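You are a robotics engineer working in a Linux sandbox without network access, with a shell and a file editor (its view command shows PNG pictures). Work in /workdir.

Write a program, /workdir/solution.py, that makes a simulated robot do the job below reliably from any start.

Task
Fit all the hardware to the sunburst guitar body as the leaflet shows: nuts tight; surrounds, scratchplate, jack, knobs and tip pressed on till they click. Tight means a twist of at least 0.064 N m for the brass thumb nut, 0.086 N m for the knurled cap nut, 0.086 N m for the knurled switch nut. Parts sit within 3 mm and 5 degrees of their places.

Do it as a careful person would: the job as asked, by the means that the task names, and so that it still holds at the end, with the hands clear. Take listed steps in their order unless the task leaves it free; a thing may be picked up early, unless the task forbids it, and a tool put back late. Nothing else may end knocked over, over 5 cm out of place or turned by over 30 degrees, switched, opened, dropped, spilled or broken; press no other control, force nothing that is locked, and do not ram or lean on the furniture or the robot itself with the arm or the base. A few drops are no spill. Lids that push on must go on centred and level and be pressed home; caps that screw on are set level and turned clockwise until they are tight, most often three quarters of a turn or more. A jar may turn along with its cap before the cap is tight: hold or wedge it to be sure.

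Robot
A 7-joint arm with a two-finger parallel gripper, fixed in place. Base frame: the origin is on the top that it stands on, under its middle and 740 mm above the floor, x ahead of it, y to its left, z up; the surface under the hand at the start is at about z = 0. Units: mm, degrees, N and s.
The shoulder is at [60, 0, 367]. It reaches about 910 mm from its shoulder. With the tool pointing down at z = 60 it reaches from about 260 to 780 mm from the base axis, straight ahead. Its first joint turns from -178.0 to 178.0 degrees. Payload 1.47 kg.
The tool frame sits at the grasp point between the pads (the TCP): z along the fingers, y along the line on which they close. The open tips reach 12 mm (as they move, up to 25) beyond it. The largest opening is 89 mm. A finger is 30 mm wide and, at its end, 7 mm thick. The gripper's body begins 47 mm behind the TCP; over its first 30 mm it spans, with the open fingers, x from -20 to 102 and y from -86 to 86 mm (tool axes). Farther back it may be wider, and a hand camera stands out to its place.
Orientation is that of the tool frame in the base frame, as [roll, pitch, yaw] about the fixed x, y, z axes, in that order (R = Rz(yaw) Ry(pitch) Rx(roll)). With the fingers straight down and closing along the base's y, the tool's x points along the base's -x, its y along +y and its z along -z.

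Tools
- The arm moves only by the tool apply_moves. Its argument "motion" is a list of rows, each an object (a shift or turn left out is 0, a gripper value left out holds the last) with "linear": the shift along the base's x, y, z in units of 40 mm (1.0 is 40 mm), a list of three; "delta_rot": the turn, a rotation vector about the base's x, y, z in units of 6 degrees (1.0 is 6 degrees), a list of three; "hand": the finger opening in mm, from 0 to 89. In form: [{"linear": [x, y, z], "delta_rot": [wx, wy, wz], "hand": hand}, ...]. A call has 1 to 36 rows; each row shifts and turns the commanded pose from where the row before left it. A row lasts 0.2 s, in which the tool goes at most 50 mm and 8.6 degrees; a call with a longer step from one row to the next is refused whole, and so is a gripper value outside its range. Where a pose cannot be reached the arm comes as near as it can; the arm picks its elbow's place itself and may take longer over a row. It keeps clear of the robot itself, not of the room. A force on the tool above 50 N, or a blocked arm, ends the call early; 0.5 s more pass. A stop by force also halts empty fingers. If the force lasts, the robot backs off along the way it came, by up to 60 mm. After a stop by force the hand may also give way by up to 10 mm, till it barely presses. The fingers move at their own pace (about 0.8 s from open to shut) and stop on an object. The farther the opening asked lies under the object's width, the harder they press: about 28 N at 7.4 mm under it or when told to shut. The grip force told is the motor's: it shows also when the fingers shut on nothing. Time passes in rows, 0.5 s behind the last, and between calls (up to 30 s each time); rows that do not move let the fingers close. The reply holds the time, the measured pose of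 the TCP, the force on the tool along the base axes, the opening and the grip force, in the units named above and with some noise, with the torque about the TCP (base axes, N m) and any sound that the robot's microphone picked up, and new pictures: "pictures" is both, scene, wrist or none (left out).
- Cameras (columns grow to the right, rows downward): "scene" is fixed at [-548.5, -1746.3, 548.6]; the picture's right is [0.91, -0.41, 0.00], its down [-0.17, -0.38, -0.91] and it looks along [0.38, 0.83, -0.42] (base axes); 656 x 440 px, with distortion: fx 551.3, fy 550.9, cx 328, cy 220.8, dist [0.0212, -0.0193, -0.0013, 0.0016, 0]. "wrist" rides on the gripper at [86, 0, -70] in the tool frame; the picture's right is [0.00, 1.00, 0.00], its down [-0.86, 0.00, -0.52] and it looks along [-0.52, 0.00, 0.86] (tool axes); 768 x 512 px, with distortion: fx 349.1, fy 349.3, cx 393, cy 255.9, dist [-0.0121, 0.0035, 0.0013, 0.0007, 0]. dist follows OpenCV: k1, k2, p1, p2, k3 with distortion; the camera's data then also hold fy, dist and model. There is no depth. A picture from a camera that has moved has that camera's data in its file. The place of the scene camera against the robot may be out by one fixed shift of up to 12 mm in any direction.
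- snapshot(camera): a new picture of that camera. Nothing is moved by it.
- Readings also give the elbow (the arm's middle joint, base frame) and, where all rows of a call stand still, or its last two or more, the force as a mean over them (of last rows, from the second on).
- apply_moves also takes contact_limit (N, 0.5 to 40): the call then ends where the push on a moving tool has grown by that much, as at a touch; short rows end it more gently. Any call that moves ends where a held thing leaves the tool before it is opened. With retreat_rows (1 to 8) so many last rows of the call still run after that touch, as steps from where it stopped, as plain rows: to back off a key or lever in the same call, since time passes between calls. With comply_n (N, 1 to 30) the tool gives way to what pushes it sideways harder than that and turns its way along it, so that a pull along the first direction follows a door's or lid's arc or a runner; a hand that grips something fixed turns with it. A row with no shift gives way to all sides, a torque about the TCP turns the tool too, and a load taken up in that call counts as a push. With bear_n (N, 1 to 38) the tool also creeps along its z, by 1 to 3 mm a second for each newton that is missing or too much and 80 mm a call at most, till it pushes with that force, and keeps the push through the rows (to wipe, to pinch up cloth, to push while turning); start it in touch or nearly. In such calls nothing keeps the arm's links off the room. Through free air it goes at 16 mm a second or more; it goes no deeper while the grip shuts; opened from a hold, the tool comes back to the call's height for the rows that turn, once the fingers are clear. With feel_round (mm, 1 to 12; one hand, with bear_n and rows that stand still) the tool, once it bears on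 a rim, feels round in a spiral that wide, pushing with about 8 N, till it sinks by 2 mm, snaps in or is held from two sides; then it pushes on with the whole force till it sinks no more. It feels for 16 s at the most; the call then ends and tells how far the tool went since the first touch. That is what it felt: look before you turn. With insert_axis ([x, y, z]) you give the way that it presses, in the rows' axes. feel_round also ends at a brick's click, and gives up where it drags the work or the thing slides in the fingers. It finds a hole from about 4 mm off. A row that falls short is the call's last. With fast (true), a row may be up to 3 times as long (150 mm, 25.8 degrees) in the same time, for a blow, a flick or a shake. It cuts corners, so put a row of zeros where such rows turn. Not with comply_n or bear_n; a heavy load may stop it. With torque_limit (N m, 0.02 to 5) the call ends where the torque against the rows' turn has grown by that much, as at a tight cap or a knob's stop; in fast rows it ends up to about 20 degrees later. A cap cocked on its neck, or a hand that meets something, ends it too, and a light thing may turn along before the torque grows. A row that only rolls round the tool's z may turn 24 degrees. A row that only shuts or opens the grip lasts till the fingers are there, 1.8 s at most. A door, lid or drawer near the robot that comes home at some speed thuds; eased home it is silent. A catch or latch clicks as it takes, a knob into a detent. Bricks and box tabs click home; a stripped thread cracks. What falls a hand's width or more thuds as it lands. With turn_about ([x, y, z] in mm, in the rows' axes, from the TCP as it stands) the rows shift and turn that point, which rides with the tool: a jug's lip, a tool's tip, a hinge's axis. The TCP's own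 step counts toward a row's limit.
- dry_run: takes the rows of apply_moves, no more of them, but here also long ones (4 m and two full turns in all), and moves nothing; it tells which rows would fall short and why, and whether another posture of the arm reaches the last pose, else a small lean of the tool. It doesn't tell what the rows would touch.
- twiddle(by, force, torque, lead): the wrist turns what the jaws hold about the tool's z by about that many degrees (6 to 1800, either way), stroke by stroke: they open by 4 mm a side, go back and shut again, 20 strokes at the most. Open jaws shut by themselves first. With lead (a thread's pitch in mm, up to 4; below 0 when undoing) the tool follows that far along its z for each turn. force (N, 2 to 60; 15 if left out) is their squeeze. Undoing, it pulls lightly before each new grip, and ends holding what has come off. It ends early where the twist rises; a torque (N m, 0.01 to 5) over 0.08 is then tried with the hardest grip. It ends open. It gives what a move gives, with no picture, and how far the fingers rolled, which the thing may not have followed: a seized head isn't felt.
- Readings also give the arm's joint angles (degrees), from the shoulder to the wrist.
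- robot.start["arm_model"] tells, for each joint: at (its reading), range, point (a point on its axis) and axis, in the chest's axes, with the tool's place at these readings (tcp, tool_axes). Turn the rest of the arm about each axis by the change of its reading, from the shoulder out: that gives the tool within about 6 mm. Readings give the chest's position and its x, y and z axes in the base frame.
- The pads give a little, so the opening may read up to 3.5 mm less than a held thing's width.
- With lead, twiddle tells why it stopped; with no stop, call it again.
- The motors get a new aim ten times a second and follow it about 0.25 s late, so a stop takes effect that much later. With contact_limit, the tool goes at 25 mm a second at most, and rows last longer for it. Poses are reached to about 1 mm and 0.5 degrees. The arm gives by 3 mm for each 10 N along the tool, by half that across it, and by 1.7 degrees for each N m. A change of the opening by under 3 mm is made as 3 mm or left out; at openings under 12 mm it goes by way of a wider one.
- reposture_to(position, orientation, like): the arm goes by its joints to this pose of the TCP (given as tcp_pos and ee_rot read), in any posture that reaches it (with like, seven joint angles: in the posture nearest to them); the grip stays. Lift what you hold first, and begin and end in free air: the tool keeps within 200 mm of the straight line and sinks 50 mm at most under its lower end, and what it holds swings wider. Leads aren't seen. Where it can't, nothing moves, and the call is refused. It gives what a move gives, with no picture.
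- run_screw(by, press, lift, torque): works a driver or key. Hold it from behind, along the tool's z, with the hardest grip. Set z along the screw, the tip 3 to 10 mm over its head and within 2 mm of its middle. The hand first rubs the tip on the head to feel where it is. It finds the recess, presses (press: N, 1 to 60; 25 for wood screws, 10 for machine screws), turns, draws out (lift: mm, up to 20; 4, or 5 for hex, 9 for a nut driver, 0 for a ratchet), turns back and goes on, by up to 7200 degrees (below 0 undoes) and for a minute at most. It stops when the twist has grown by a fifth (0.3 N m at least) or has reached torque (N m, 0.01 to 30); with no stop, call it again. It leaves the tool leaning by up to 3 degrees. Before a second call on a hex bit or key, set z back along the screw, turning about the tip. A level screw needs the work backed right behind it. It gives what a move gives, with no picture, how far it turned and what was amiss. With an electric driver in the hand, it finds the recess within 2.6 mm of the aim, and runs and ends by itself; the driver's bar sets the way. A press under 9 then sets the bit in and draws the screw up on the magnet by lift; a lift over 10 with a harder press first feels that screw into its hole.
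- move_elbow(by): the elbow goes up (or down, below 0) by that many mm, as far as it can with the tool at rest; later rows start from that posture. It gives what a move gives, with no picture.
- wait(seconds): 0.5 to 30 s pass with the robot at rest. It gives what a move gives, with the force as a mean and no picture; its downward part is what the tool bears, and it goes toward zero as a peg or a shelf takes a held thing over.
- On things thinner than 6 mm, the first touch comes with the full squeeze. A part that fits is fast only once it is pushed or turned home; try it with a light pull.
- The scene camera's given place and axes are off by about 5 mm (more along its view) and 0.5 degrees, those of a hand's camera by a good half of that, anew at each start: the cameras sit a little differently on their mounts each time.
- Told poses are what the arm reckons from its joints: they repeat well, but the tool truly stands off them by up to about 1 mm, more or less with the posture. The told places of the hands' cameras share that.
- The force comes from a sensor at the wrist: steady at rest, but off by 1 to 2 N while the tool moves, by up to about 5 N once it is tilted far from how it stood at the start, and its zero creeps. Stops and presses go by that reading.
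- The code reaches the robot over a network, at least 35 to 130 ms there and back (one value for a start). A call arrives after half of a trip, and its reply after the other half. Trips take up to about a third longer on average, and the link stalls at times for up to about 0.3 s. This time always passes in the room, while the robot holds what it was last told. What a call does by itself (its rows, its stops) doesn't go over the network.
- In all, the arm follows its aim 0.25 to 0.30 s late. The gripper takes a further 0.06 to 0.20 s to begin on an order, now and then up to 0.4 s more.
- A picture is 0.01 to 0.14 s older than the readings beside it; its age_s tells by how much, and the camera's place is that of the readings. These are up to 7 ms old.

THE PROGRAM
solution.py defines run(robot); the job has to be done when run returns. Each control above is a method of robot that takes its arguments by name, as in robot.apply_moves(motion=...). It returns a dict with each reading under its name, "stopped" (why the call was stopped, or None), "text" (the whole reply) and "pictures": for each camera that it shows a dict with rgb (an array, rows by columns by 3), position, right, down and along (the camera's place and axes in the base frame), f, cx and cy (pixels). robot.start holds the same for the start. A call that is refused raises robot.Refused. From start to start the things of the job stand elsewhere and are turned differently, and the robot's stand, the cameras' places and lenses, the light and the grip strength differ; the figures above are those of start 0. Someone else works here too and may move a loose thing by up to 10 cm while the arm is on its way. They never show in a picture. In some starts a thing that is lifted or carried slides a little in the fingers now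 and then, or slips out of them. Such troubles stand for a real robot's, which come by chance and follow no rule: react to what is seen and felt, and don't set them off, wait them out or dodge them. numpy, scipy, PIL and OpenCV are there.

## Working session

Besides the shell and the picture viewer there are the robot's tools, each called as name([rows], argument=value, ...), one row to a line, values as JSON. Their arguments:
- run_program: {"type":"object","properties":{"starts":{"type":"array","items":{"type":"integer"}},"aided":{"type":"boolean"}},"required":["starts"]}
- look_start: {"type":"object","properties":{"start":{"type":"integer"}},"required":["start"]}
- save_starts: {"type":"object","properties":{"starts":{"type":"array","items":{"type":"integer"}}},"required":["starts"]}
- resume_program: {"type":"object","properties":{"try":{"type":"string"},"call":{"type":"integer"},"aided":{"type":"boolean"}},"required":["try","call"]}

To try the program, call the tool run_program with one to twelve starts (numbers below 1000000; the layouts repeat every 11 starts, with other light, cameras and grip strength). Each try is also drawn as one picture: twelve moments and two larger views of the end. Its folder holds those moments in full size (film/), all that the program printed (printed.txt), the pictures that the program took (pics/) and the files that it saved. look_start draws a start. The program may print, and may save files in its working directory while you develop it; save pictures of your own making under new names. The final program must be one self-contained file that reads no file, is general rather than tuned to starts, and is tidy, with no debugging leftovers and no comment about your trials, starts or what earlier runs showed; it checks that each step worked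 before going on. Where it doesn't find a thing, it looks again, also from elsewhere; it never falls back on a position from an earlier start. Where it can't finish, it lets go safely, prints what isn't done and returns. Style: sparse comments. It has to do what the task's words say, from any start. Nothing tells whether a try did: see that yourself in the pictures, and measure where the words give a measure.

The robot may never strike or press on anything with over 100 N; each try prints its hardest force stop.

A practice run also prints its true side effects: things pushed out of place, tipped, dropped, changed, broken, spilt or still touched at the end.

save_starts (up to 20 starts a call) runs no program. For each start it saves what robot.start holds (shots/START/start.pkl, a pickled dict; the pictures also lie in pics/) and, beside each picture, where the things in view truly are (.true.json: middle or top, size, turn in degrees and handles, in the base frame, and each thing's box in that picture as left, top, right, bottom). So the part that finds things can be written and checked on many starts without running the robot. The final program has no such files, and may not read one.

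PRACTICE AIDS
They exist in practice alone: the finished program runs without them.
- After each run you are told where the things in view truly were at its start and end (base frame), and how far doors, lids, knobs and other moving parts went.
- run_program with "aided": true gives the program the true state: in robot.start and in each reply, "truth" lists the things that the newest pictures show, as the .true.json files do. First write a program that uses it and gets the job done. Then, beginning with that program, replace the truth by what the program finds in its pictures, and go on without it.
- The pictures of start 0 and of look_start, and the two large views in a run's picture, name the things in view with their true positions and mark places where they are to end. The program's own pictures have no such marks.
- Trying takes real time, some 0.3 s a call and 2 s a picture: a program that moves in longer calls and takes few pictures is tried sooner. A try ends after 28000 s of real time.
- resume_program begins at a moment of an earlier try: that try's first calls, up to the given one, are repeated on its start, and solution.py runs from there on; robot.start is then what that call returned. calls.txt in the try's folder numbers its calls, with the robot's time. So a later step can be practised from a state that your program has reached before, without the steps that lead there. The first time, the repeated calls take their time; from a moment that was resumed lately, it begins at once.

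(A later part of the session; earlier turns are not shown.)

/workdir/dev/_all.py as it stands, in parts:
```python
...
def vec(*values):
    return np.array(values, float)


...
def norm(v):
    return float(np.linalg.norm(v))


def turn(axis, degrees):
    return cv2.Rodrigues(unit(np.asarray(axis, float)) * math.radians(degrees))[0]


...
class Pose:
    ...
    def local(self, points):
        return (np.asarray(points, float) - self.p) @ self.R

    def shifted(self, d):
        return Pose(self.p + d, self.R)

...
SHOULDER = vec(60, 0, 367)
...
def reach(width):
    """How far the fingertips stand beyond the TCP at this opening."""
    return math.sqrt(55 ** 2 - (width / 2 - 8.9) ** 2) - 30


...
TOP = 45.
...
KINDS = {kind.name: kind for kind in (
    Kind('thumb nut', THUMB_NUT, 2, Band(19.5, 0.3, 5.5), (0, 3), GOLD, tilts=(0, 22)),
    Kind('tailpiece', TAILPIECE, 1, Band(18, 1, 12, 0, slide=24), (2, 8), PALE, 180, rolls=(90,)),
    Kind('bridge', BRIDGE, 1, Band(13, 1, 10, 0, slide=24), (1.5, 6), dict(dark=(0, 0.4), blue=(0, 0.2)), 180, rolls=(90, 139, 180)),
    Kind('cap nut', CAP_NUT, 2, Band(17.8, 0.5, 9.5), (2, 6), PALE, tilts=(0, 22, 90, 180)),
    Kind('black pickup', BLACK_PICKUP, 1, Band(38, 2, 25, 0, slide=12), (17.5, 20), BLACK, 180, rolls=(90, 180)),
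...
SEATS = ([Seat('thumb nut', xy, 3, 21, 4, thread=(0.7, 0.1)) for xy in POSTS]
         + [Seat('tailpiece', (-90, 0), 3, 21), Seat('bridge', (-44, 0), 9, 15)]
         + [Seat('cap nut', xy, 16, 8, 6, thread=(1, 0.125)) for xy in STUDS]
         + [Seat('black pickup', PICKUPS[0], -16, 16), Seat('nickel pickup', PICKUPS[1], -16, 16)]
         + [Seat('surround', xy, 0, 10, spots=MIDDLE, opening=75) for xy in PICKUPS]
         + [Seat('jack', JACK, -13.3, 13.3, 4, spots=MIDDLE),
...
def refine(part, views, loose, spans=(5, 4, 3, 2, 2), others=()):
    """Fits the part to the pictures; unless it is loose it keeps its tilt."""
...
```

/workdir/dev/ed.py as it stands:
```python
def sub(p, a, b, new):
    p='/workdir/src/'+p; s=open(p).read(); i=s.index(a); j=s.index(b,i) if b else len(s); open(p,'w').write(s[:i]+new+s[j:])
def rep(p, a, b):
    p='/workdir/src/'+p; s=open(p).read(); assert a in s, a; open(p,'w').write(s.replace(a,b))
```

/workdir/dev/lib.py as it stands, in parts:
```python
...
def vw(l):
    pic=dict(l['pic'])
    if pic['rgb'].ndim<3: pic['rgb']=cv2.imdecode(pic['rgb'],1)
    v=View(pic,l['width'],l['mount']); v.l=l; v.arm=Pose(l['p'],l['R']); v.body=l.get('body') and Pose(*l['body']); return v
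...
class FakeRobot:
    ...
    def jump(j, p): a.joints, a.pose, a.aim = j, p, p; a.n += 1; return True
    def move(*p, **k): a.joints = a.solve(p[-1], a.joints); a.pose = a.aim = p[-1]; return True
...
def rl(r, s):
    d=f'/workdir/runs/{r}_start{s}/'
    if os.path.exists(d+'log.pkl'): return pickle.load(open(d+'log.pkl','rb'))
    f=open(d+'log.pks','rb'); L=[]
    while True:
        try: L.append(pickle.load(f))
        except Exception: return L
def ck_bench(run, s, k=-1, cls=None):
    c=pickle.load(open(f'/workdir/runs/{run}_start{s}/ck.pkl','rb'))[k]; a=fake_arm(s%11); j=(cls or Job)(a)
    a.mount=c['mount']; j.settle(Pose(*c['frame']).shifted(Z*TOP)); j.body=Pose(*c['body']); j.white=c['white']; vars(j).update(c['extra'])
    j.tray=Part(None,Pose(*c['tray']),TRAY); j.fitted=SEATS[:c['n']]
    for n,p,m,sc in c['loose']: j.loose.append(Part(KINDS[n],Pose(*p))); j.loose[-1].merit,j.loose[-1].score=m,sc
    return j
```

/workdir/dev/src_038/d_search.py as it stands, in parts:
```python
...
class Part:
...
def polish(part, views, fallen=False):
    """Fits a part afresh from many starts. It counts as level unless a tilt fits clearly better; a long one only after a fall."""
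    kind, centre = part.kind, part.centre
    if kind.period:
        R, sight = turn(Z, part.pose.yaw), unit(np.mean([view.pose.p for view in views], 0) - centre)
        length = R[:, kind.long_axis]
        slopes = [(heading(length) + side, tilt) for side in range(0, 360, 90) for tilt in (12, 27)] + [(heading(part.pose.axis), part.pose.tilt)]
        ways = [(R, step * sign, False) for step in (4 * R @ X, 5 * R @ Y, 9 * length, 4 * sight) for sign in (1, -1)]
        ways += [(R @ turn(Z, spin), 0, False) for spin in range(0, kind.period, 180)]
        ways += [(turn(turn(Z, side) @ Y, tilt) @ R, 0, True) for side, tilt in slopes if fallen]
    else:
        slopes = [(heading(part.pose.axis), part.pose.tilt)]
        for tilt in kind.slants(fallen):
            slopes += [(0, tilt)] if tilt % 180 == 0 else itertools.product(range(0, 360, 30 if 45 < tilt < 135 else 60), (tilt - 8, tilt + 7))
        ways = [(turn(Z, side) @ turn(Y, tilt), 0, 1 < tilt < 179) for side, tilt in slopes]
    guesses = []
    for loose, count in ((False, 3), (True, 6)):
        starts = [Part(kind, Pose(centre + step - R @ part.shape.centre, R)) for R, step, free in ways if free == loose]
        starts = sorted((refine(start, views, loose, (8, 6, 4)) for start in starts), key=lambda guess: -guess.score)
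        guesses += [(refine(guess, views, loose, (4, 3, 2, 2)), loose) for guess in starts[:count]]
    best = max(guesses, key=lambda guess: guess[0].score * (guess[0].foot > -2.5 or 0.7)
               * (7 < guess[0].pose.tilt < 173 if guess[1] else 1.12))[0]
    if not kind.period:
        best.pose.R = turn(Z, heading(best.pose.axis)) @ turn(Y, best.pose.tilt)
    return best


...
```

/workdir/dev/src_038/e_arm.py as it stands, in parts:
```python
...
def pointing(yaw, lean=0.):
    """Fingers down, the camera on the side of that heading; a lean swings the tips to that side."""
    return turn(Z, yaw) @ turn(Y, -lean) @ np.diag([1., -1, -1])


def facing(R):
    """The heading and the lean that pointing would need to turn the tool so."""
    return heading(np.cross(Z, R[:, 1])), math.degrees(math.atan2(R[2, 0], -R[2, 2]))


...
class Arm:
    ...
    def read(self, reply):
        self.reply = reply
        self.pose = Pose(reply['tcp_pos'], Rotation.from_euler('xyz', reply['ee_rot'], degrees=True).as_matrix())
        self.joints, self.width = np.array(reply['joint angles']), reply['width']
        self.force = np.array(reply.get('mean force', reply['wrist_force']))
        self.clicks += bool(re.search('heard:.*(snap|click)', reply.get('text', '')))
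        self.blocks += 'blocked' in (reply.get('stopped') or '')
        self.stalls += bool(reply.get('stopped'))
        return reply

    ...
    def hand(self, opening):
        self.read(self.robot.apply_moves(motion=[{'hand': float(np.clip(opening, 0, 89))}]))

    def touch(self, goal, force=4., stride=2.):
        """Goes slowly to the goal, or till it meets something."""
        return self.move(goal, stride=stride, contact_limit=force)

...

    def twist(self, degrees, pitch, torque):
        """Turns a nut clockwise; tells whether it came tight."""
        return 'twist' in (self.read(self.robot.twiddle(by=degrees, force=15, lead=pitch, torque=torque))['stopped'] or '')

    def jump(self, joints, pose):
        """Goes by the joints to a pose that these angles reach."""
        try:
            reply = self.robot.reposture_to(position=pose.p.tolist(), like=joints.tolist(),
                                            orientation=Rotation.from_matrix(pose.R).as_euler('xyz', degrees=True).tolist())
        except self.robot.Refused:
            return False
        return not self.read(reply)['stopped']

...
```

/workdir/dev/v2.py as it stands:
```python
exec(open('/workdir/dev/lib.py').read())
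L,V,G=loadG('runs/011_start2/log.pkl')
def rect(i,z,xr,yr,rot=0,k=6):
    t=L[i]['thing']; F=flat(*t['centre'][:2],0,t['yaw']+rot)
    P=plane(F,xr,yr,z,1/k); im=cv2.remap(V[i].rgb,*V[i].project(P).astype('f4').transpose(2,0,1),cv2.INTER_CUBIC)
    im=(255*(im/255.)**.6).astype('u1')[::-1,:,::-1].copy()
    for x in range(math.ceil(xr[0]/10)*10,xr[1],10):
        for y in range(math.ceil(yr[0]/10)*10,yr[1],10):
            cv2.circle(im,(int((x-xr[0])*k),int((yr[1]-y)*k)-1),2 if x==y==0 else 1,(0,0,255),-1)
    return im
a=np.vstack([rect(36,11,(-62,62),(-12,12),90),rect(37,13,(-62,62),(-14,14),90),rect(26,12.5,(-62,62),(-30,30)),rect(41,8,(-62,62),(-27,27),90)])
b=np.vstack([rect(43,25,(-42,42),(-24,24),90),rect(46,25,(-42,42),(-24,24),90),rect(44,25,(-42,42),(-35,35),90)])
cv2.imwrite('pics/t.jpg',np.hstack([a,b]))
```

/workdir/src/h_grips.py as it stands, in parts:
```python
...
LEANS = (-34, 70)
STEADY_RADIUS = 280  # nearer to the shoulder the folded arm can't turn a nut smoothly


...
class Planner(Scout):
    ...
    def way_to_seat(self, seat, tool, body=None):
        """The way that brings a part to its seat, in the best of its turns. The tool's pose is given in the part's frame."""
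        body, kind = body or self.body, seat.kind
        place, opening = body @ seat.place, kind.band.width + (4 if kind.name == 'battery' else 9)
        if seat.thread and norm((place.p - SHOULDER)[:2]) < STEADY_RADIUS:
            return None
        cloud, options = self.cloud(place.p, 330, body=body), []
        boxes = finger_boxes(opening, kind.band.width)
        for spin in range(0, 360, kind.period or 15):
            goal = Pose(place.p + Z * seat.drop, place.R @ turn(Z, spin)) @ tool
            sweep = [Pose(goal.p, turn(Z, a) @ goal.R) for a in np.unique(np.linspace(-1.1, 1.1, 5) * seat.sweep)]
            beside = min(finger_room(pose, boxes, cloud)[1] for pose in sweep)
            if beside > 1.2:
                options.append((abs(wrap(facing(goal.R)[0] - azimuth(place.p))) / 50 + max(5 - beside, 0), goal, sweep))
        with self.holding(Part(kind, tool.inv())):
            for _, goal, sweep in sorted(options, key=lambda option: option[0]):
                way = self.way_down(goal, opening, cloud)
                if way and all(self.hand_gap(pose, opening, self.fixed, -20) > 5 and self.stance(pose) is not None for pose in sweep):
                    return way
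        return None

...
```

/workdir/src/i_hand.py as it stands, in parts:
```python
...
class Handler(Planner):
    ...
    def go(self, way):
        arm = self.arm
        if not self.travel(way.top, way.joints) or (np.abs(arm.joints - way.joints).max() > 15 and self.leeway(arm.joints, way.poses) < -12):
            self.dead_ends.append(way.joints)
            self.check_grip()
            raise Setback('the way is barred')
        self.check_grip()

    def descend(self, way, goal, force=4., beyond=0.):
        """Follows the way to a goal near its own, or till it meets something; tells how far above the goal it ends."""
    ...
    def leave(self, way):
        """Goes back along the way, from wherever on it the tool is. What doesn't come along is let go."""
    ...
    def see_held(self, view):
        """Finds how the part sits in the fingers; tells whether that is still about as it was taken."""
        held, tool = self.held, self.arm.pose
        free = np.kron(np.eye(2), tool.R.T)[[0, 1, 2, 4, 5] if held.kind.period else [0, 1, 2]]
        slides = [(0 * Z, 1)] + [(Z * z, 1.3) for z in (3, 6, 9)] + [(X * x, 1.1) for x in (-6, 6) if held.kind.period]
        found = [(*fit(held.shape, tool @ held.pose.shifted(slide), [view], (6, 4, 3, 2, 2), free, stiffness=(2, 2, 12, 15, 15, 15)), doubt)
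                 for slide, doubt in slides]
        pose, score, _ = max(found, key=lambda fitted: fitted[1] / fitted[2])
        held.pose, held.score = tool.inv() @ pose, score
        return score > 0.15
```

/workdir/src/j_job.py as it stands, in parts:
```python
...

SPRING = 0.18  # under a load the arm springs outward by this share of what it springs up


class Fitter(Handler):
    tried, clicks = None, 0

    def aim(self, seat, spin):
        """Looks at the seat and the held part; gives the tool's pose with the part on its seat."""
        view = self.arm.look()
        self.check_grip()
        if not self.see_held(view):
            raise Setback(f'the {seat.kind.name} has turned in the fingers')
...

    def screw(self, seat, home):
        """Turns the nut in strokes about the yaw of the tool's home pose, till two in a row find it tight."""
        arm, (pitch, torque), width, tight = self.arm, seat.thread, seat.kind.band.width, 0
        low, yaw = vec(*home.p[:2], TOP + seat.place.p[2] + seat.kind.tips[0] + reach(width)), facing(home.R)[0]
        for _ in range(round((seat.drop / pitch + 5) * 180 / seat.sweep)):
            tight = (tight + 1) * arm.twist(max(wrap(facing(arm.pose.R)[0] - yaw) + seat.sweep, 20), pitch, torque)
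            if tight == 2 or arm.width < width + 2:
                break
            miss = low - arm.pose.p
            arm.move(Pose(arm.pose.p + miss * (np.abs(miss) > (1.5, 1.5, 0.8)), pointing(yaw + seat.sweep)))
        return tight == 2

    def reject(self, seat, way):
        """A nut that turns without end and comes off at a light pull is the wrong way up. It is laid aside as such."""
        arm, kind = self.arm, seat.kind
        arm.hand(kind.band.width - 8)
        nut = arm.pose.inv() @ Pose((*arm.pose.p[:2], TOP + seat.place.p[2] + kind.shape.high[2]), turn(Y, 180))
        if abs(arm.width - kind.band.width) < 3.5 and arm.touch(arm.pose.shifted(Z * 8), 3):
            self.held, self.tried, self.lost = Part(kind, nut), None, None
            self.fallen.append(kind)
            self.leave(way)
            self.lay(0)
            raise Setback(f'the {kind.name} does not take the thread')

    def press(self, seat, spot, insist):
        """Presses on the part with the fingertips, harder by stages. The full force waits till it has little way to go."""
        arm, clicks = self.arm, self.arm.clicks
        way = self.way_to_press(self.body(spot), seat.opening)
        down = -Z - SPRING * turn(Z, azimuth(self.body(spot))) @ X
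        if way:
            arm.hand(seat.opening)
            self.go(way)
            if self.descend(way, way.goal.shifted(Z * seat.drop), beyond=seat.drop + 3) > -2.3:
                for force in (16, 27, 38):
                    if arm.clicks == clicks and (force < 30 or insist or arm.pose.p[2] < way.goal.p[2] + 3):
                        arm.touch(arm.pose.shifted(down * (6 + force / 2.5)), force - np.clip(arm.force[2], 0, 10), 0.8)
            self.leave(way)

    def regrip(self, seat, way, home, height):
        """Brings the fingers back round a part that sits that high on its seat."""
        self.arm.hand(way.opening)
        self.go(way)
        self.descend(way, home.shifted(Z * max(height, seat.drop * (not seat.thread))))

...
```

resume_program(try="039_start75", call=142, aided=true)

```text
start 75: the program ran to its end; ended at 306 s after 5 calls; force stops 0; side effects: none; picture: runs/041_start75/film.png
truly, at the start (base frame, mm): guitar bridge middle [543.0, 265.0, 7.0], turned 151.0 degrees; guitar tailpiece middle [290.0, 110.0, 7.0], turned -45.0 degrees; blue block battery middle [406.0, 196.0, 9.0], turned 64.0 degrees; black switch washer middle [401.0, -29.0, 18.0], turned -45.0 degrees; brass thumb nut middle [333.0, -54.0, 13.0], turned -33.0 degrees; knurled cap nut middle [306.0, 15.0, 16.0], turned -35.0 degrees; brass thumb nut middle [297.0, -79.0, 16.0], turned -50.0 degrees; knurled cap nut middle [272.0, -23.0, 16.0], turned -42.0 degrees; cream scratchplate middle [484.0, 107.0, 7.0], turned -60.0 degrees; knurled switch nut middle [382.0, 35.0, 14.0], turned -32.0 degrees; amber switch tip middle [520.0, 80.0, 19.0], turned 90.0 degrees; gold volume knob middle [446.0, 128.0, 12.0], turned -92.0 degrees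; gold volume knob middle [289.0, 66.0, 8.0], turned -159.0 degrees; black tone knob middle [351.0, -2.0, 21.0], turned -154.0 degrees; black tone knob middle [592.0, 247.0, 8.0], turned -98.0 degrees; round jack cup middle [268.0, -115.0, 11.0], turned 150.0 degrees
truly, at the end (base frame, mm): guitar bridge middle [543.0, 265.0, 7.0], turned 151.0 degrees; guitar tailpiece middle [290.0, 110.0, 7.0], turned -45.0 degrees; black humbucker middle [-208.0, 345.0, 13.0], turned 74.0 degrees; blue block battery middle [406.0, 196.0, 9.0], turned 64.0 degrees; black switch washer middle [401.0, -29.0, 18.0], turned -45.0 degrees; brass thumb nut middle [333.0, -54.0, 13.0], turned -33.0 degrees; knurled cap nut middle [306.0, 15.0, 16.0], turned -35.0 degrees; brass thumb nut middle [297.0, -79.0, 16.0], turned -50.0 degrees; knurled cap nut middle [272.0, -23.0, 16.0], turned -42.0 degrees; cream scratchplate middle [482.0, 109.0, 7.0], turned -58.0 degrees; knurled switch nut middle [382.0, 35.0, 14.0], turned -32.0 degrees; amber switch tip middle [278.0, 234.0, 67.0], turned -63.0 degrees; gold volume knob middle [446.0, 128.0, 12.0], turned -91.0 degrees; gold volume knob middle [289.0, 66.0, 8.0], turned -159.0 degrees; black tone knob middle [351.0, -2.0, 21.0], turned -154.0 degrees; black tone knob middle [592.0, 247.0, 8.0], turned -98.0 degrees
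16 296.8 [279.8, 237.9, 104.1] [-179.9, 0.1, 45.2] F [0.3, -0.7, 15.6] [-0.06, 0.04, 0.0] None []
26 299.4 [279.2, 236.9, 99.8] [-179.8, 0.8, 45.2] F [1.0, -0.3, 18.7] [-0.03, 0.04, -0.01] None ['heard: snap']
36 302.0 [279.7, 237.4, 99.1] [-179.9, 1.2, 45.2] F [0.2, 1.1, 35.5] [-0.02, 0.09, -0.01] None []
1 304.7 [274.2, 232.4, 100.4] [-179.9, 2.5, 45.1] F [0.1, -0.4, 0.6] [0.03, 0.01, -0.01] None []
up 306.3 [274.6, 232.2, 125.1] [-179.9, 2.5, 45.1] F [-0.2, -0.3, -0.1] [0.04, -0.03, 0.0] None []
```

```bash
cd /workdir; for s in 74 75 79 82; do awk '/^== (jack|battery)/{f=1} /^== scr/{f=0} f' runs/038_start$s/out.txt | grep -a "==\|insert\|press\|gap" | cut -c1-150; done; awk '/^== (jack)/{f=1} /^== batt/{f=0} f' runs/035_start52/out.txt | grep -a "==\|insert\|press\|gap" | cut -c1-150 | head -12; cat /tmp/v2.py; cat /tmp/t21.py; cat dev/lib.py
```

```text
== jack
  insert off [-2.   0.1  6. ] F[ 0.9 -1.1  5.7] clicks 2
  press clicks 3 stages [(4, 11.8, 2), (16, 9.1, 3)]
  gap v131 -0.3 
== battery
  insert off [-0.1  0.2  7.5] F[ 0.4  0.2 -0.4] clicks 3
  press clicks 3 stages [(4, 5.8, 3), (16, 0.7, 3), (26, 0.7, 3), (37, 0.7, 3)]
  gap v145 -0.6 [true-est [1.7 0.6 0.8] t0]
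== jack
  insert off [ 0.7 -0.3  2.4] F[-1.  -1.8  7.9] clicks 2
  press clicks 3 stages [(4, 11.2, 2), (16, 9.0, 3)]
  gap v157 1.1 
== battery
  insert off [ 0.7 -0.1  6.9] F[-1.8 -0.5  0.5] clicks 3
  press clicks 3 stages [(4, 8.4, 3), (16, 0.8, 3), (26, 0.8, 3), (37, 0.8, 3)]
  gap v167 0.4 [true-est [ 3.5 -0.6  0.8] t0]
== jack
  insert off [ 1.5 -1.1  4.3] F[-1.1 -1.1  6.7] clicks 2
  press clicks 2 stages [(4, 14.0, 2), (16, 13.8, 2), (27, 13.7, 2)]
  gap v132 2.4 
  press clicks 3 stages [(4, 12.8, 2), (16, 12.4, 2), (27, 9.2, 3)]
  gap v133 -0.1 
== battery
  insert off [-0.3  0.2  7.7] F[-0.6 -0.7 -1. ] clicks 3
  press clicks 3 stages [(4, 7.9, 3), (16, 1.2, 3), (26, 1.1, 3), (38, 1.1, 3)]
  gap v140 -0.6 [true-est [0.9 0.4 0.7] t0]
== jack
  insert off [ 1.2 -0.5  6. ] F[ 0.6 -1.6  7. ] clicks 2
  press clicks 2 stages [(4, 15.2, 2), (15, 14.4, 2), (26, 13.1, 2)]
  gap v130 4.1 
  press clicks 3 stages [(4, 12.3, 2), (15, 12.0, 2), (26, 9.5, 3)]
  gap v131 0.8 
== battery
  !! insert t1858 v138: the part has left the fingers
== battery
  insert off [-0.1 -0.7  7.2] F[ 0.  -0.4  0.4] clicks 3
  press clicks 3 stages [(4, 8.1, 3), (16, 1.4, 3), (26, 1.4, 3), (37, 1.4, 3)]
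  gap v151 0.1 [true-est [ 1.9 -0.4  0.8] t0]
== jack
  !! insert t642 v101: the part has left the fingers
== jack
  gap v110 -5.7 [true-est [455.8 216.2 -32.7] t60]
  press clicks 0 stages [(4, 5.9, 0)]
  gap v114 -5.1 [true-est [456.2 215.8 -32.7] t60]
  press clicks 0 stages [(4, 6.1, 0)]
  gap v118 -5.2 [true-est [456.1 215.3 -32.7] t60]
  press clicks 0 stages [(4, 6.6, 0)]
  gap v122 -5.3 [true-est [456.2 215.2 -32.7] t60]
  press clicks 0 stages [(4, 5.1, 0)]
  gap v126 -5.2 [true-est [456.4 214.9 -32.7] t60]
exec(open('/workdir/dev/lib.py').read())
L=rl('039',89); j=ck_bench('039',89,2); K=KINDS['tailpiece']
b=[p for p in j.loose if p.kind is K][0]; print(j.frame.local(b.centre), b.score, b.merit)
T=[t for t in L[52]['truth'] if 'tailp' in t['name']][0]; print(T)
c=vec(*T['centre']); est=Pose(j.frame(vec(272.1,109.4,0)),turn(Z,b.pose.yaw))
ims=[crop(vw(L[i]),c,80,400,[(K.shape,est)],str(i)) for i in (50,51,52)]
j.body=Pose(*L[58]['body']); s=SEATS[2]
ims+=[crop(vw(L[i]),j.body(s.place.p)+Z*h,80,400,[(K.shape,j.body@s.place)]*(i==58),str(i)) for i,h in ((54,50),(55,35),(58,0))]
sheet(ims,3)
V=[vw(L[i]) for i in (50,51,52)]
for d in range(-6,25,3):
    p=Part(K,est.shifted(j.frame.R@Y*d)); refine(p,V,False,(3,2,2)); print(d,round(p.score,2),j.frame.local(p.centre).round(1),end='; ')
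exec(open('/workdir/dev/lib.py').read())
for s in (82,76):
    L=rl('038',s); j=ck_bench('038',s,-1); seat=SEATS[3]
    class Stop(Exception): pass
    def las(seat): raise Stop
    j.look_at_seat=las
    for i,l in enumerate(L):
        if l['n'] and l['n']>=9 and l['tag'] in('gap','spot_guitar') :
            j.body=Pose(*l['body']); j.fitted=SEATS[:l['n']]; v=vw(l); c=j.body(seat.place.p)
            if v.clearance(v.project(c))>25*v.scale(c) and norm(v.pose.p-c)<330:
                T=[t for t in l['truth'] or [] if t['name']=='guitar bridge']
                try: r=j.gap(seat,[v])
                except Stop: r='more'
                except Setback: r='setback'
                print(s,i,l['n'],l['tag'],'d%.0f'%norm(v.pose.p-c),r if isinstance(r,str) else r and round(r,1),T and j.body.local(T[0]['centre']).round(),end=' | ')
    print()
import glob, pickle, json, time, os
_src = ''.join(open(f).read() for f in sorted(glob.glob('/workdir/src/*.py')))
_src=_src.replace('self.spacing, solids = spacing, list(solids)','self.solids=solids; self.spacing, solids = spacing, list(solids); self._h=hollows; self._l=list(lines)+([(cone[1],circle(cone[3]))] if cone else [])')
open('/workdir/dev/_all.py','w').write(_src)
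exec(compile(_src, '/workdir/dev/_all.py', 'exec'))
def load(path, mount=np.zeros(6)):
    L = pickle.load(open(path, 'rb'))
    return L, [View(l['pic'], l.get('width', 88.8), mount) for l in L]
def vw(l):
    pic=dict(l['pic'])
    if pic['rgb'].ndim<3: pic['rgb']=cv2.imdecode(pic['rgb'],1)
    v=View(pic,l['width'],l['mount']); v.l=l; v.arm=Pose(l['p'],l['R']); v.body=l.get('body') and Pose(*l['body']); return v
def rlog(r): return pickle.load(open(glob.glob(f'/workdir/runs/{r}*/log.pkl')[0],'rb'))
def crop(view, centre, half_mm, size=300, items=(), label=''):
    uv = view.project(centre); k = size / 2 / (half_mm * view.scale(centre))
    M = np.array([[k, 0, size / 2 - k * uv[0]], [0, k, size / 2 - k * uv[1]]])
    im = cv2.warpAffine(view.rgb[:, :, ::-1].copy(), M, (size, size), flags=cv2.INTER_CUBIC)
    for it in items:
        _, px, _, _ = view.outline(it[0], it[1])
        for p in px @ M[:, :2].T + M[:, 2]:
            cv2.circle(im, (int(p[0] * 16), int(p[1] * 16)), 12, it[2] if len(it) > 2 else (0, 255, 0), -1, cv2.LINE_AA, 4)
    if label: cv2.putText(im, label, (3, 14), 0, .45, (0, 255, 255), 1, cv2.LINE_AA)
    return im
def sheet(ims, cols, name='t'):
    ims = list(ims)
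    while len(ims) % cols: ims.append(ims[0] * 0)
    cv2.imwrite(f'/workdir/pics/{name}.jpg', np.vstack([np.hstack(ims[i:i + cols]) for i in range(0, len(ims), cols)]), [1, 90])
np.set_printoptions(suppress=True, precision=2, linewidth=170)
def loadG(path):
    L, V = load(path); m, p, R = L[0]['G']
    for v in V: v.calibrate(m)
    return L, V, Pose(p, R)
def mosaic(V, G, ur, vr, z, cell, grid=100):
    P = plane(G, ur, vr, z - TOP, cell); best = np.zeros(P.shape[:2]); im = np.zeros(P.shape, 'u1')
    for v in V:
        px = v.project(P); d = v.pose.p - P; w = np.minimum(v.clearance(px) / 10, 1) * (d[..., 2] / np.linalg.norm(d, axis=-1)) ** 2 / d[..., 2]
        m = w > best; im[m] = v.sample(px, v.rgb)[m]; best[m] = w[m]
    im = im[::-1, :, ::-1].copy()
    for u in range(math.ceil(ur[0] / grid) * grid, ur[1], grid):
        for w in range(math.ceil(vr[0] / grid) * grid, vr[1], grid):
            c = (int((u - ur[0]) / cell), int((vr[1] - w) / cell)); cv2.circle(im, c, 1, (0, 255, 0), -1)
            if w < vr[0] + grid: cv2.putText(im, str(u), c, 0, .4, (0, 255, 0))
            if u < ur[0] + grid: cv2.putText(im, str(w), c, 0, .4, (0, 255, 0))
    return im
exec(open('/workdir/dev/common.py').read())
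def rims(shape, pose, views, span=3):
    "per rim: outward offset and height offset suggested by the pictures"
    hol = [(z, o) for z0, z1, o in shape._h for z in (z0, z1)]
    for kind, z, o in [('s', z, o) for z0, z1, o in shape.solids for z in (z0, z1)] + [('h',) + h for h in hol] + [('l',) + l for l in shape._l]:
        p, t = resample(o, 1.); p = np.c_[p, np.full(len(p), z)]; n = np.c_[t[:, 1], -t[:, 0], 0 * t[:, 0]]; t = np.c_[t, 0 * t[:, 0]]
        A, b, w = [], [], []
        for v in views:
            way = unit(pose.local(v.pose.p) - p); seen = ~shape.holds(p[:, None] + way[:, None] * shape.MARCH[:, None]).any(1)
            px = v.project(pose(p)); seen &= v.clearance(px) > 2
            if seen.sum() < 3: continue
            nn = unit(v.project(pose(p + .1 * t)) - px)[:, ::-1] * [1, -1]
            off, wo = v.match(px[seen], nn[seen], span)
            A.append(np.c_[((v.project(pose(p + n)) - px) * nn).sum(1), ((v.project(pose(p + Z)) - px) * nn).sum(1)][seen]); b.append(off); w.append(wo)
        if not A: continue
        A, b, w = np.vstack(A), np.concatenate(b), np.concatenate(w); x = np.zeros(2)
        for _ in range(6):
            ww = w / (1 + ((b - A @ x) / .7) ** 2); x = np.linalg.solve(A.T @ (A * ww[:, None]) + np.eye(2), A.T @ (ww * b))
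        print(f'   {kind} z={z} size={np.ptp(o,axis=0)} c={o.mean(0)} n={len(b)} worth={ww.mean():.2f} dr={x[0]:.2f} dz={x[1]:.2f}')
class FakeRobot:
    class Refused(Exception): pass
    def __init__(s, n=0):
        s.start = pickle.load(open(f'/workdir/shots/{n}/start.pkl', 'rb'))
def fake_arm(n=0):
    a = Arm(FakeRobot(n)); a.n = 0
    def jump(j, p): a.joints, a.pose, a.aim = j, p, p; a.n += 1; return True
    def move(*p, **k): a.joints = a.solve(p[-1], a.joints); a.pose = a.aim = p[-1]; return True
    a.jump, a.move, a.look = jump, move, lambda: (a.pose, a.joints, a.n)
    return a
TT = pickle.load(open('/workdir/dev/truth.pkl', 'rb'))
def survey(s):
    L, V, G = loadG(f'/workdir/runs/020_start{s}/log.pkl'); f = f'/workdir/dev/cal{s}.pkl'
    if not os.path.exists(f):
        m, G, _ = calibrate(V[2:8], G, np.zeros(6)); pickle.dump((m, G.p, G.R), open(f, 'wb'))
    m, p, R = pickle.load(open(f, 'rb'))
    for v in V: v.calibrate(m)
    return V[2:], Pose(p, R)
def best_views(V, c, n=3, margin=12):
    return sorted([v for v in V if v.clearance(v.project(c)) > margin], key=lambda v: norm(v.pose.p - c))[:n]
TN={'brass thumb nut':'thumb nut','knurled cap nut':'cap nut','knurled switch nut':'switch nut','black switch washer':'washer','gold volume knob':'gold knob','black tone knob':'black knob','amber switch tip':'tip','round jack cup':'jack','guitar bridge':'bridge','guitar tailpiece':'tailpiece','nickel humbucker':'nickel pickup','black humbucker':'black pickup','cream pickup surround':'surround','blue block battery':'battery','cream scratchplate':'scratchplate'}
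def truth_parts(s):
    T=[dict(t,kind=TN[t['name']]) for t in TT[s%11] if t['name'] in TN]
    if s%11==2: T.append(dict(kind='jack',centre=[274.5,-9,11],tilt=0,yaw=0))
    return T
def fake_bench(s, cls=None):
    V,G=survey(s); a=fake_arm(s); b=(cls or Planner)(a); b.settle(G)
    F,tp,tR,white=pickle.load(open(f'/workdir/dev/found{s}.pkl','rb')); b.white=white; b.tray=Part(None,flat(*tp[:2],0,Pose(tp,tR).yaw),TRAY)
    b.loose=[Part(KINDS[n],Pose(p,R)) for n,p,R,m in F]
    for p in b.loose:
        if not p.kind.period:
            t=p.pose.tilt; t=0 if t<7 else 180 if t>173 else t; p.pose.R=turn(Z,heading(p.pose.axis))@turn(Y,t)
        b.ground(p)
    return b
def rl(r, s):
    d=f'/workdir/runs/{r}_start{s}/'
    if os.path.exists(d+'log.pkl'): return pickle.load(open(d+'log.pkl','rb'))
    f=open(d+'log.pks','rb'); L=[]
    while True:
        try: L.append(pickle.load(f))
        except Exception: return L
def ck_bench(run, s, k=-1, cls=None):
    c=pickle.load(open(f'/workdir/runs/{run}_start{s}/ck.pkl','rb'))[k]; a=fake_arm(s%11); j=(cls or Job)(a)
    a.mount=c['mount']; j.settle(Pose(*c['frame']).shifted(Z*TOP)); j.body=Pose(*c['body']); j.white=c['white']; vars(j).update(c['extra'])
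    j.tray=Part(None,Pose(*c['tray']),TRAY); j.fitted=SEATS[:c['n']]
    for n,p,m,sc in c['loose']: j.loose.append(Part(KINDS[n],Pose(*p))); j.loose[-1].merit,j.loose[-1].score=m,sc
    return j
```

```bash
cd /workdir; cat > /tmp/e40.py <<'E'
exec(open('/workdir/dev/ed.py').read())
# arm
sub('e_arm.py', "    def twist(self", "    def jump(self", '''    def bear(self, force):
        """Pushes straight along the fingers with that force, giving way to the sides."""
        self.read(self.robot.apply_moves(motion=[{}] * 10, bear_n=force, comply_n=1))

    def stroke(self, yaw):
        """Turns the tool to that heading; tells whether a rising twist stopped it."""
        self.move(Pose(self.pose.p, pointing(yaw)), torque_limit=0.08, contact_limit=12)
        return 'torque' in (self.reply['stopped'] or '')

    def wring(self, torque):
        """Turns clockwise in small steps till the torque reads that high twice; gives the second highest reading."""
        felt = [-9., -9.]
        while felt[-2] < torque and len(felt) < 18:
            self.move(Pose(self.pose.p, turn(Z, -3) @ self.pose.R))
            felt = sorted(felt + [self.torque])
        return felt[-2]

''')
rep('e_arm.py', "        self.force = np.array(reply.get('mean force', reply['wrist_force']))\n", "        self.force, self.torque = np.array(reply.get('mean force', reply['wrist_force'])), reply['moment'][2]\n")
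sub('j_job.py', "SPRING = 0.18", "class Fitter", "")
sub('j_job.py', "    def screw(self", "    def reject(self", '''    def screw(self, seat, home):
        """Turns the nut in strokes about the yaw of the tool's home pose; tells whether it came tight. The hand ends open."""
        arm, (pitch, torque), width = self.arm, seat.thread, seat.kind.band.width
        low, yaw = vec(*home.p[:2], TOP + seat.place.p[2] + seat.kind.tips[0] + reach(width)), facing(home.R)[0]
        stiff, idle = False, []
        for _ in range(round((seat.drop / pitch + 5) * 180 / seat.sweep)):
            arm.hand(width - 8)
            if arm.width < width - 5:
                break
            tight = stiff and arm.wring(np.median(idle) + torque) > np.median(idle) + 0.8 * torque
            stiff = tight or arm.stroke(yaw - seat.sweep)
            arm.hand(width + 9)
            if tight:
                return True
            idle.append(arm.torque)
            miss = low - arm.pose.p
            arm.touch(Pose(arm.pose.p + miss * (np.abs(miss) > (1.5, 1.5, 0.8)), pointing(yaw + seat.sweep)), 8, 45)
        arm.hand(width + 9)
        return False

''')
sub('j_job.py', "        down = -Z - SPRING", "    def regrip(self", '''        if way:
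            arm.hand(seat.opening)
            self.go(way)
            if self.descend(way, way.goal.shifted(Z * seat.drop), beyond=seat.drop + 3) + seat.drop > -2.3:
                for force in (8, 17, 27, 37):
                    if arm.clicks == clicks and (force < 30 or insist or arm.pose.p[2] < way.goal.p[2] + 3):
                        arm.bear(force)
                arm.bear(2)
            self.leave(way)

''')
rep('h_grips.py', "STEADY_RADIUS = 280  # nearer to the shoulder the folded arm can't turn a nut smoothly\n", "")
rep('h_grips.py', """        if seat.thread and norm((place.p - SHOULDER)[:2]) < STEADY_RADIUS:
            return None
""", "")
# long parts
rep('d_search.py', "        ways = [(R, step * sign, False) for step in (4 * R @ X, 5 * R @ Y, 9 * length, 4 * sight) for sign in (1, -1)]\n",
"""        steps = [4 * R @ X, 5 * R @ Y, 4 * sight] + [far * length for far in np.arange(9, 0.8 * part.shape.radius, 9)]
        ways = [(R, step * sign, False) for step in steps for sign in (1, -1)]
""")
rep('i_hand.py', "        slides = [(0 * Z, 1)] + [(Z * z, 1.3) for z in (3, 6, 9)] + [(X * x, 1.1) for x in (-6, 6) if held.kind.period]\n",
"""        slides = [(0 * Z, 1)] + [(Z * z, 1.3) for z in (3, 6, 9)]
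        slides += [(X * x, 1.05 + abs(x) / 120) for x in (-18, -12, -6, 6, 12, 18) if held.kind.period]
""")
E
python3 /tmp/e40.py; grep -n "STEADY\|SPRING\|\.twist(" src/*.py dev/t_travel.py; OMP_NUM_THREADS=1 python3 - <<'E'
exec(open('/workdir/dev/lib.py').read())
print({k:round(v.shape.radius) for k,v in KINDS.items()})
L=rl('039',89); j=ck_bench('039',89,2); K=KINDS['tailpiece']
b=[p for p in j.loose if p.kind is K][0]
est=Pose(j.frame(vec(272.1,109.4,0)),turn(Z,b.pose.yaw)); V=[vw(L[i]) for i in (50,51,52)]
t=time.time(); p=polish(Part(K,est),V); print(p.score,j.frame.local(p.centre),time.time()-t, j.frame.local([t for t in L[52]['truth'] if 'tailp' in t['name']][0]['centre']))
print([(i,l['tag']) for i,l in enumerate(L)][48:70])
E
```

```text
{'thumb nut': 10, 'tailpiece': 51, 'bridge': 45, 'cap nut': 11, 'black pickup': 41, 'nickel pickup': 41, 'surround': 50, 'jack': 14, 'battery': 27, 'scratchplate': 61, 'washer': 16, 'switch nut': 10, 'gold knob': 14, 'black knob': 14, 'tip': 10}
0.6826640227219974 [272.34 126.56   5.21] 0.28052449226379395 [272.61 126.75   7.  ]
[(48, 'aim'), (49, 'mount'), (50, 'inspect'), (51, 'inspect'), (52, 'inspect'), (53, 'take'), (54, 'aim'), (55, 'aim'), (56, 'aim'), (57, 'aim'), (58, 'mount'), (59, 'inspect'), (60, 'inspect'), (61, 'inspect'), (62, 'take'), (63, 'aim'), (64, 'aim'), (65, 'aim'), (66, 'aim'), (67, 'aim'), (68, 'aim'), (69, 'spot_guitar')]
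```

```bash
cd /workdir; cat > /tmp/t40.py <<'E'
exec(open('/workdir/dev/lib.py').read())
import sys
def test(run,s):
    L=rl(run,s); j=ck_bench(run,s,-1); done=0
    for i,l in enumerate(L[:-2]):
        if l['n'] and l['n']>=3 and l['tag']=='spot_guitar' and L[i+1]['tag']=='spot_guitar' and L[i+2]['tag']!='spot_guitar' and done<3:
            done+=1
            j.body=Pose(*L[i+2]['body']); V=[vw(l),vw(L[i+1])]
            for seat in SEATS[2:min(l['n'],4)]:
                home=j.body@seat.place; p=polish(Part(seat.kind,home),V,True); q=refine(Part(seat.kind,home),V,False,(2,2))
                T=[t for t in l['truth'] or [] if t['name']=='guitar '+seat.kind.name]
                print(run,s,i,l['n'],seat.kind.name[:4],'s%.2f/%.2f'%(p.score,q.score),'d',home.local(p.pose.p).round(1),'t%.0f'%p.pose.tilt,'true',T and (home.local(T[0]['centre'])-seat.kind.shape.centre).round(),flush=True)
for a in sys.argv[1:]: test(a[:3],int(a[4:]))
E
export OMP_NUM_THREADS=1; nproc; for g in "039/89 038/74 038/75" "038/76 038/77 038/78" "038/79 038/80 038/81" "038/82 038/83 035/44"; do python3 /tmp/t40.py $g > /tmp/o_$(echo $g | cut -c5-6).txt 2>&1 & done; wait; cat /tmp/o_89.txt /tmp/o_76.txt /tmp/o_79.txt /tmp/o_82.txt | cut -c1-110
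```

```text
1
039 89 69 3 tail s0.49/0.20 d [-0.3  3.   8.5] t20 true [ 0. 14. 14.]
039 89 81 3 tail s0.43/0.14 d [-3.8 14.4 -2.3] t0 true [-5. 14. 14.]
039 89 93 3 tail s0.22/0.12 d [0.5 3.8 2.3] t14 true [-16.   7.  12.]
038 74 81 5 tail s0.58/0.58 d [ 0.1 -0.1 -0.2] t0 true [-0. -1.  0.]
038 74 81 5 brid s0.66/0.66 d [-0.1  0.2  0.7] t0 true [-1. -1.  2.]
038 74 133 11 tail s0.45/0.44 d [-0.1 -0.3 -0.6] t0 true [-1. -1.  0.]
038 74 133 11 brid s0.72/0.72 d [ 0.1 -0.3  0.5] t0 true [-1. -1.  2.]
038 74 168 15 tail s0.49/0.48 d [ 0.2 -0.9 -0.6] t0 true [-1. -0.  0.]
038 74 168 15 brid s0.65/0.65 d [-0.7 -0.2  0.2] t0 true [-1. -0.  2.]
038 75 125 7 tail s0.51/0.50 d [ 0.2 -1.1 -0. ] t0 true [1. 0. 0.]
038 75 125 7 brid s0.84/0.84 d [ 0.  -0.6 -0.1] t0 true [1. 0. 2.]
038 75 149 10 tail s0.52/0.52 d [ 0.6 -0.7 -0.4] t0 true [ 2. -1.  0.]
038 75 149 10 brid s0.79/0.79 d [-0.5 -0.5 -0.4] t0 true [ 1. -0.  2.]
038 75 159 11 tail s0.55/0.49 d [-2.  -0.6 -0.2] t11 true [2. 0. 0.]
038 75 159 11 brid s0.87/0.87 d [-0.1 -0.6 -0.4] t0 true [1. 0. 2.]
038 76 96 7 tail s0.53/0.53 d [-0.1  0.3  0.5] t0 true [ 0. -1.  0.]
038 76 96 7 brid s0.85/0.85 d [ 0.  -0.1  0.6] t0 true [ 1. -0.  2.]
038 76 120 10 tail s0.55/0.55 d [ 0.2  0.4 -0.8] t0 true [0. 0. 0.]
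038 76 120 10 brid s0.83/0.83 d [-0.5 -0.6 -0.5] t0 true [-1. -1.  2.]
038 76 130 11 tail s0.52/0.52 d [0.  0.7 0.4] t0 true [0. 0. 0.]
038 76 130 11 brid s0.84/0.84 d [-0.1 -0.3  0.7] t0 true [ 1. -2.  2.]
038 77 120 11 tail s0.52/0.51 d [-0.3 -1.  -0.6] t0 true [-1.  1.  0.]
038 77 120 11 brid s0.82/0.81 d [ 0.3 -0.6 -0.8] t0 true [0. 0. 2.]
038 77 162 15 tail s0.57/0.57 d [ 0.3  0.3 -0.2] t0 true [-0.  2.  0.]
038 77 162 15 brid s0.77/0.77 d [-0.7 -0.5 -0.3] t0 true [-1.  0.  2.]
038 78 131 10 tail s0.47/0.46 d [ 0.1 -0.4 -0.2] t0 true [-1. -0.  0.]
038 78 131 10 brid s0.67/0.67 d [-0.6 -0.3  0.1] t0 true [-2. -0.  2.]
038 78 141 11 tail s0.43/0.43 d [-0.6  0.4 -0.1] t0 true [-1. -0.  0.]
038 78 141 11 brid s0.71/0.71 d [-0.1 -0.4 -0.5] t0 true [-1. -1.  2.]
038 78 164 13 tail s0.43/0.43 d [-0.5  0.6  0.7] t0 true [-1. -0.  0.]
038 78 164 13 brid s0.72/0.72 d [-0.2 -0.3 -0. ] t0 true [-1. -1.  2.]
038 80 100 7 tail s0.53/0.53 d [-0.   0.  -0.2] t0 true [0. 1. 0.]
038 80 100 7 brid s0.86/0.86 d [0.1 0.3 0.2] t0 true [1. 0. 2.]
038 80 124 10 tail s0.52/0.52 d [ 0.7  0.  -0.1] t0 true [1. 0. 0.]
038 80 124 10 brid s0.80/0.80 d [-0.6 -0.1  0.3] t0 true [-0.  0.  2.]
038 80 134 11 tail s0.50/0.50 d [ 0.1  0.2 -1.3] t0 true [ 1.  1. -0.]
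038 80 134 11 brid s0.86/0.86 d [-0.3 -0.3 -0.6] t0 true [0. 0. 2.]
038 81 86 7 tail s0.50/0.51 d [ 0.1  0.1 -0.9] t0 true [-0. -0.  0.]
038 81 86 7 brid s0.84/0.84 d [ 0.1 -0.5 -0.4] t0 true [-1. -0.  2.]
038 81 94 7 tail s0.51/0.51 d [ 0.1  0.2 -0.5] t0 true [-0. -0.  0.]
038 81 94 7 brid s0.84/0.84 d [ 0.1 -0.4 -0.2] t0 true [-1. -0.  2.]
038 81 107 7 tail s0.48/0.48 d [ 0.   0.5 -1.5] t0 true [-1.  1. -0.]
038 81 107 7 brid s0.83/0.83 d [ 0.3 -0.5 -0.9] t0 true [ 0. -0.  2.]
038 82 133 11 tail s0.53/0.52 d [-0.6  0.1  0.1] t0 true [-1. -0.  0.]
038 82 133 11 brid s0.84/0.84 d [ 0.4 -0.2 -0.2] t0 true [-0. -1.  2.]
038 82 139 11 tail s0.54/0.54 d [-0.7  0.1 -0.3] t0 true [-1. -0.  0.]
038 82 139 11 brid s0.82/0.82 d [ 0.4 -0.2 -0.3] t0 true [-0. -0.  2.]
038 82 157 12 tail s0.54/0.54 d [-0.6 -0.1  0.1] t0 true [-1. -0.  0.]
038 82 157 12 brid s0.83/0.82 d [ 0.4 -0.2 -0. ] t0 true [-0. -1.  2.]
038 83 112 7 tail s0.51/0.51 d [ 0.1 -0.6 -0.1] t0 true [1. 1. 0.]
038 83 112 7 brid s0.72/0.72 d [-0.6  0.1  0.2] t0 true [-0.  0.  2.]
038 83 149 11 tail s0.48/0.47 d [-0.2  0.   0.1] t0 true [ 0.  0. -0.]
038 83 149 11 brid s0.75/0.76 d [ 0.3 -0.3  0.5] t0 true [1. 0. 2.]
038 83 180 15 tail s0.50/0.50 d [ 0.2 -0.8  0.6] t0 true [1. 0. 0.]
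038 83 180 15 brid s0.68/0.69 d [-0.9 -0.2  1.1] t0 true [-1.  0.  2.]
035 44 75 5 tail s0.65/0.65 d [ 0.4  0.3 -0. ] t0 true [-0.  1.  0.]
035 44 75 5 brid s0.78/0.78 d [-0.1  0.6  0.1] t0 true [-1.  1.  2.]
035 44 119 9 tail s0.56/0.56 d [ 0.2  0.1 -0.5] t0 true [-0.  1.  0.]
035 44 119 9 brid s0.77/0.77 d [ 0.1 -0.1 -0.5] t0 true [-0.  1.  2.]
035 44 134 9 tail s0.55/0.55 d [ 0.1 -2.2 -0.9] t0 true [0. 1. 0.]
035 44 134 9 brid s0.77/0.77 d [ 0.1 -0.1 -0.7] t0 true [0. 1. 2.]
```

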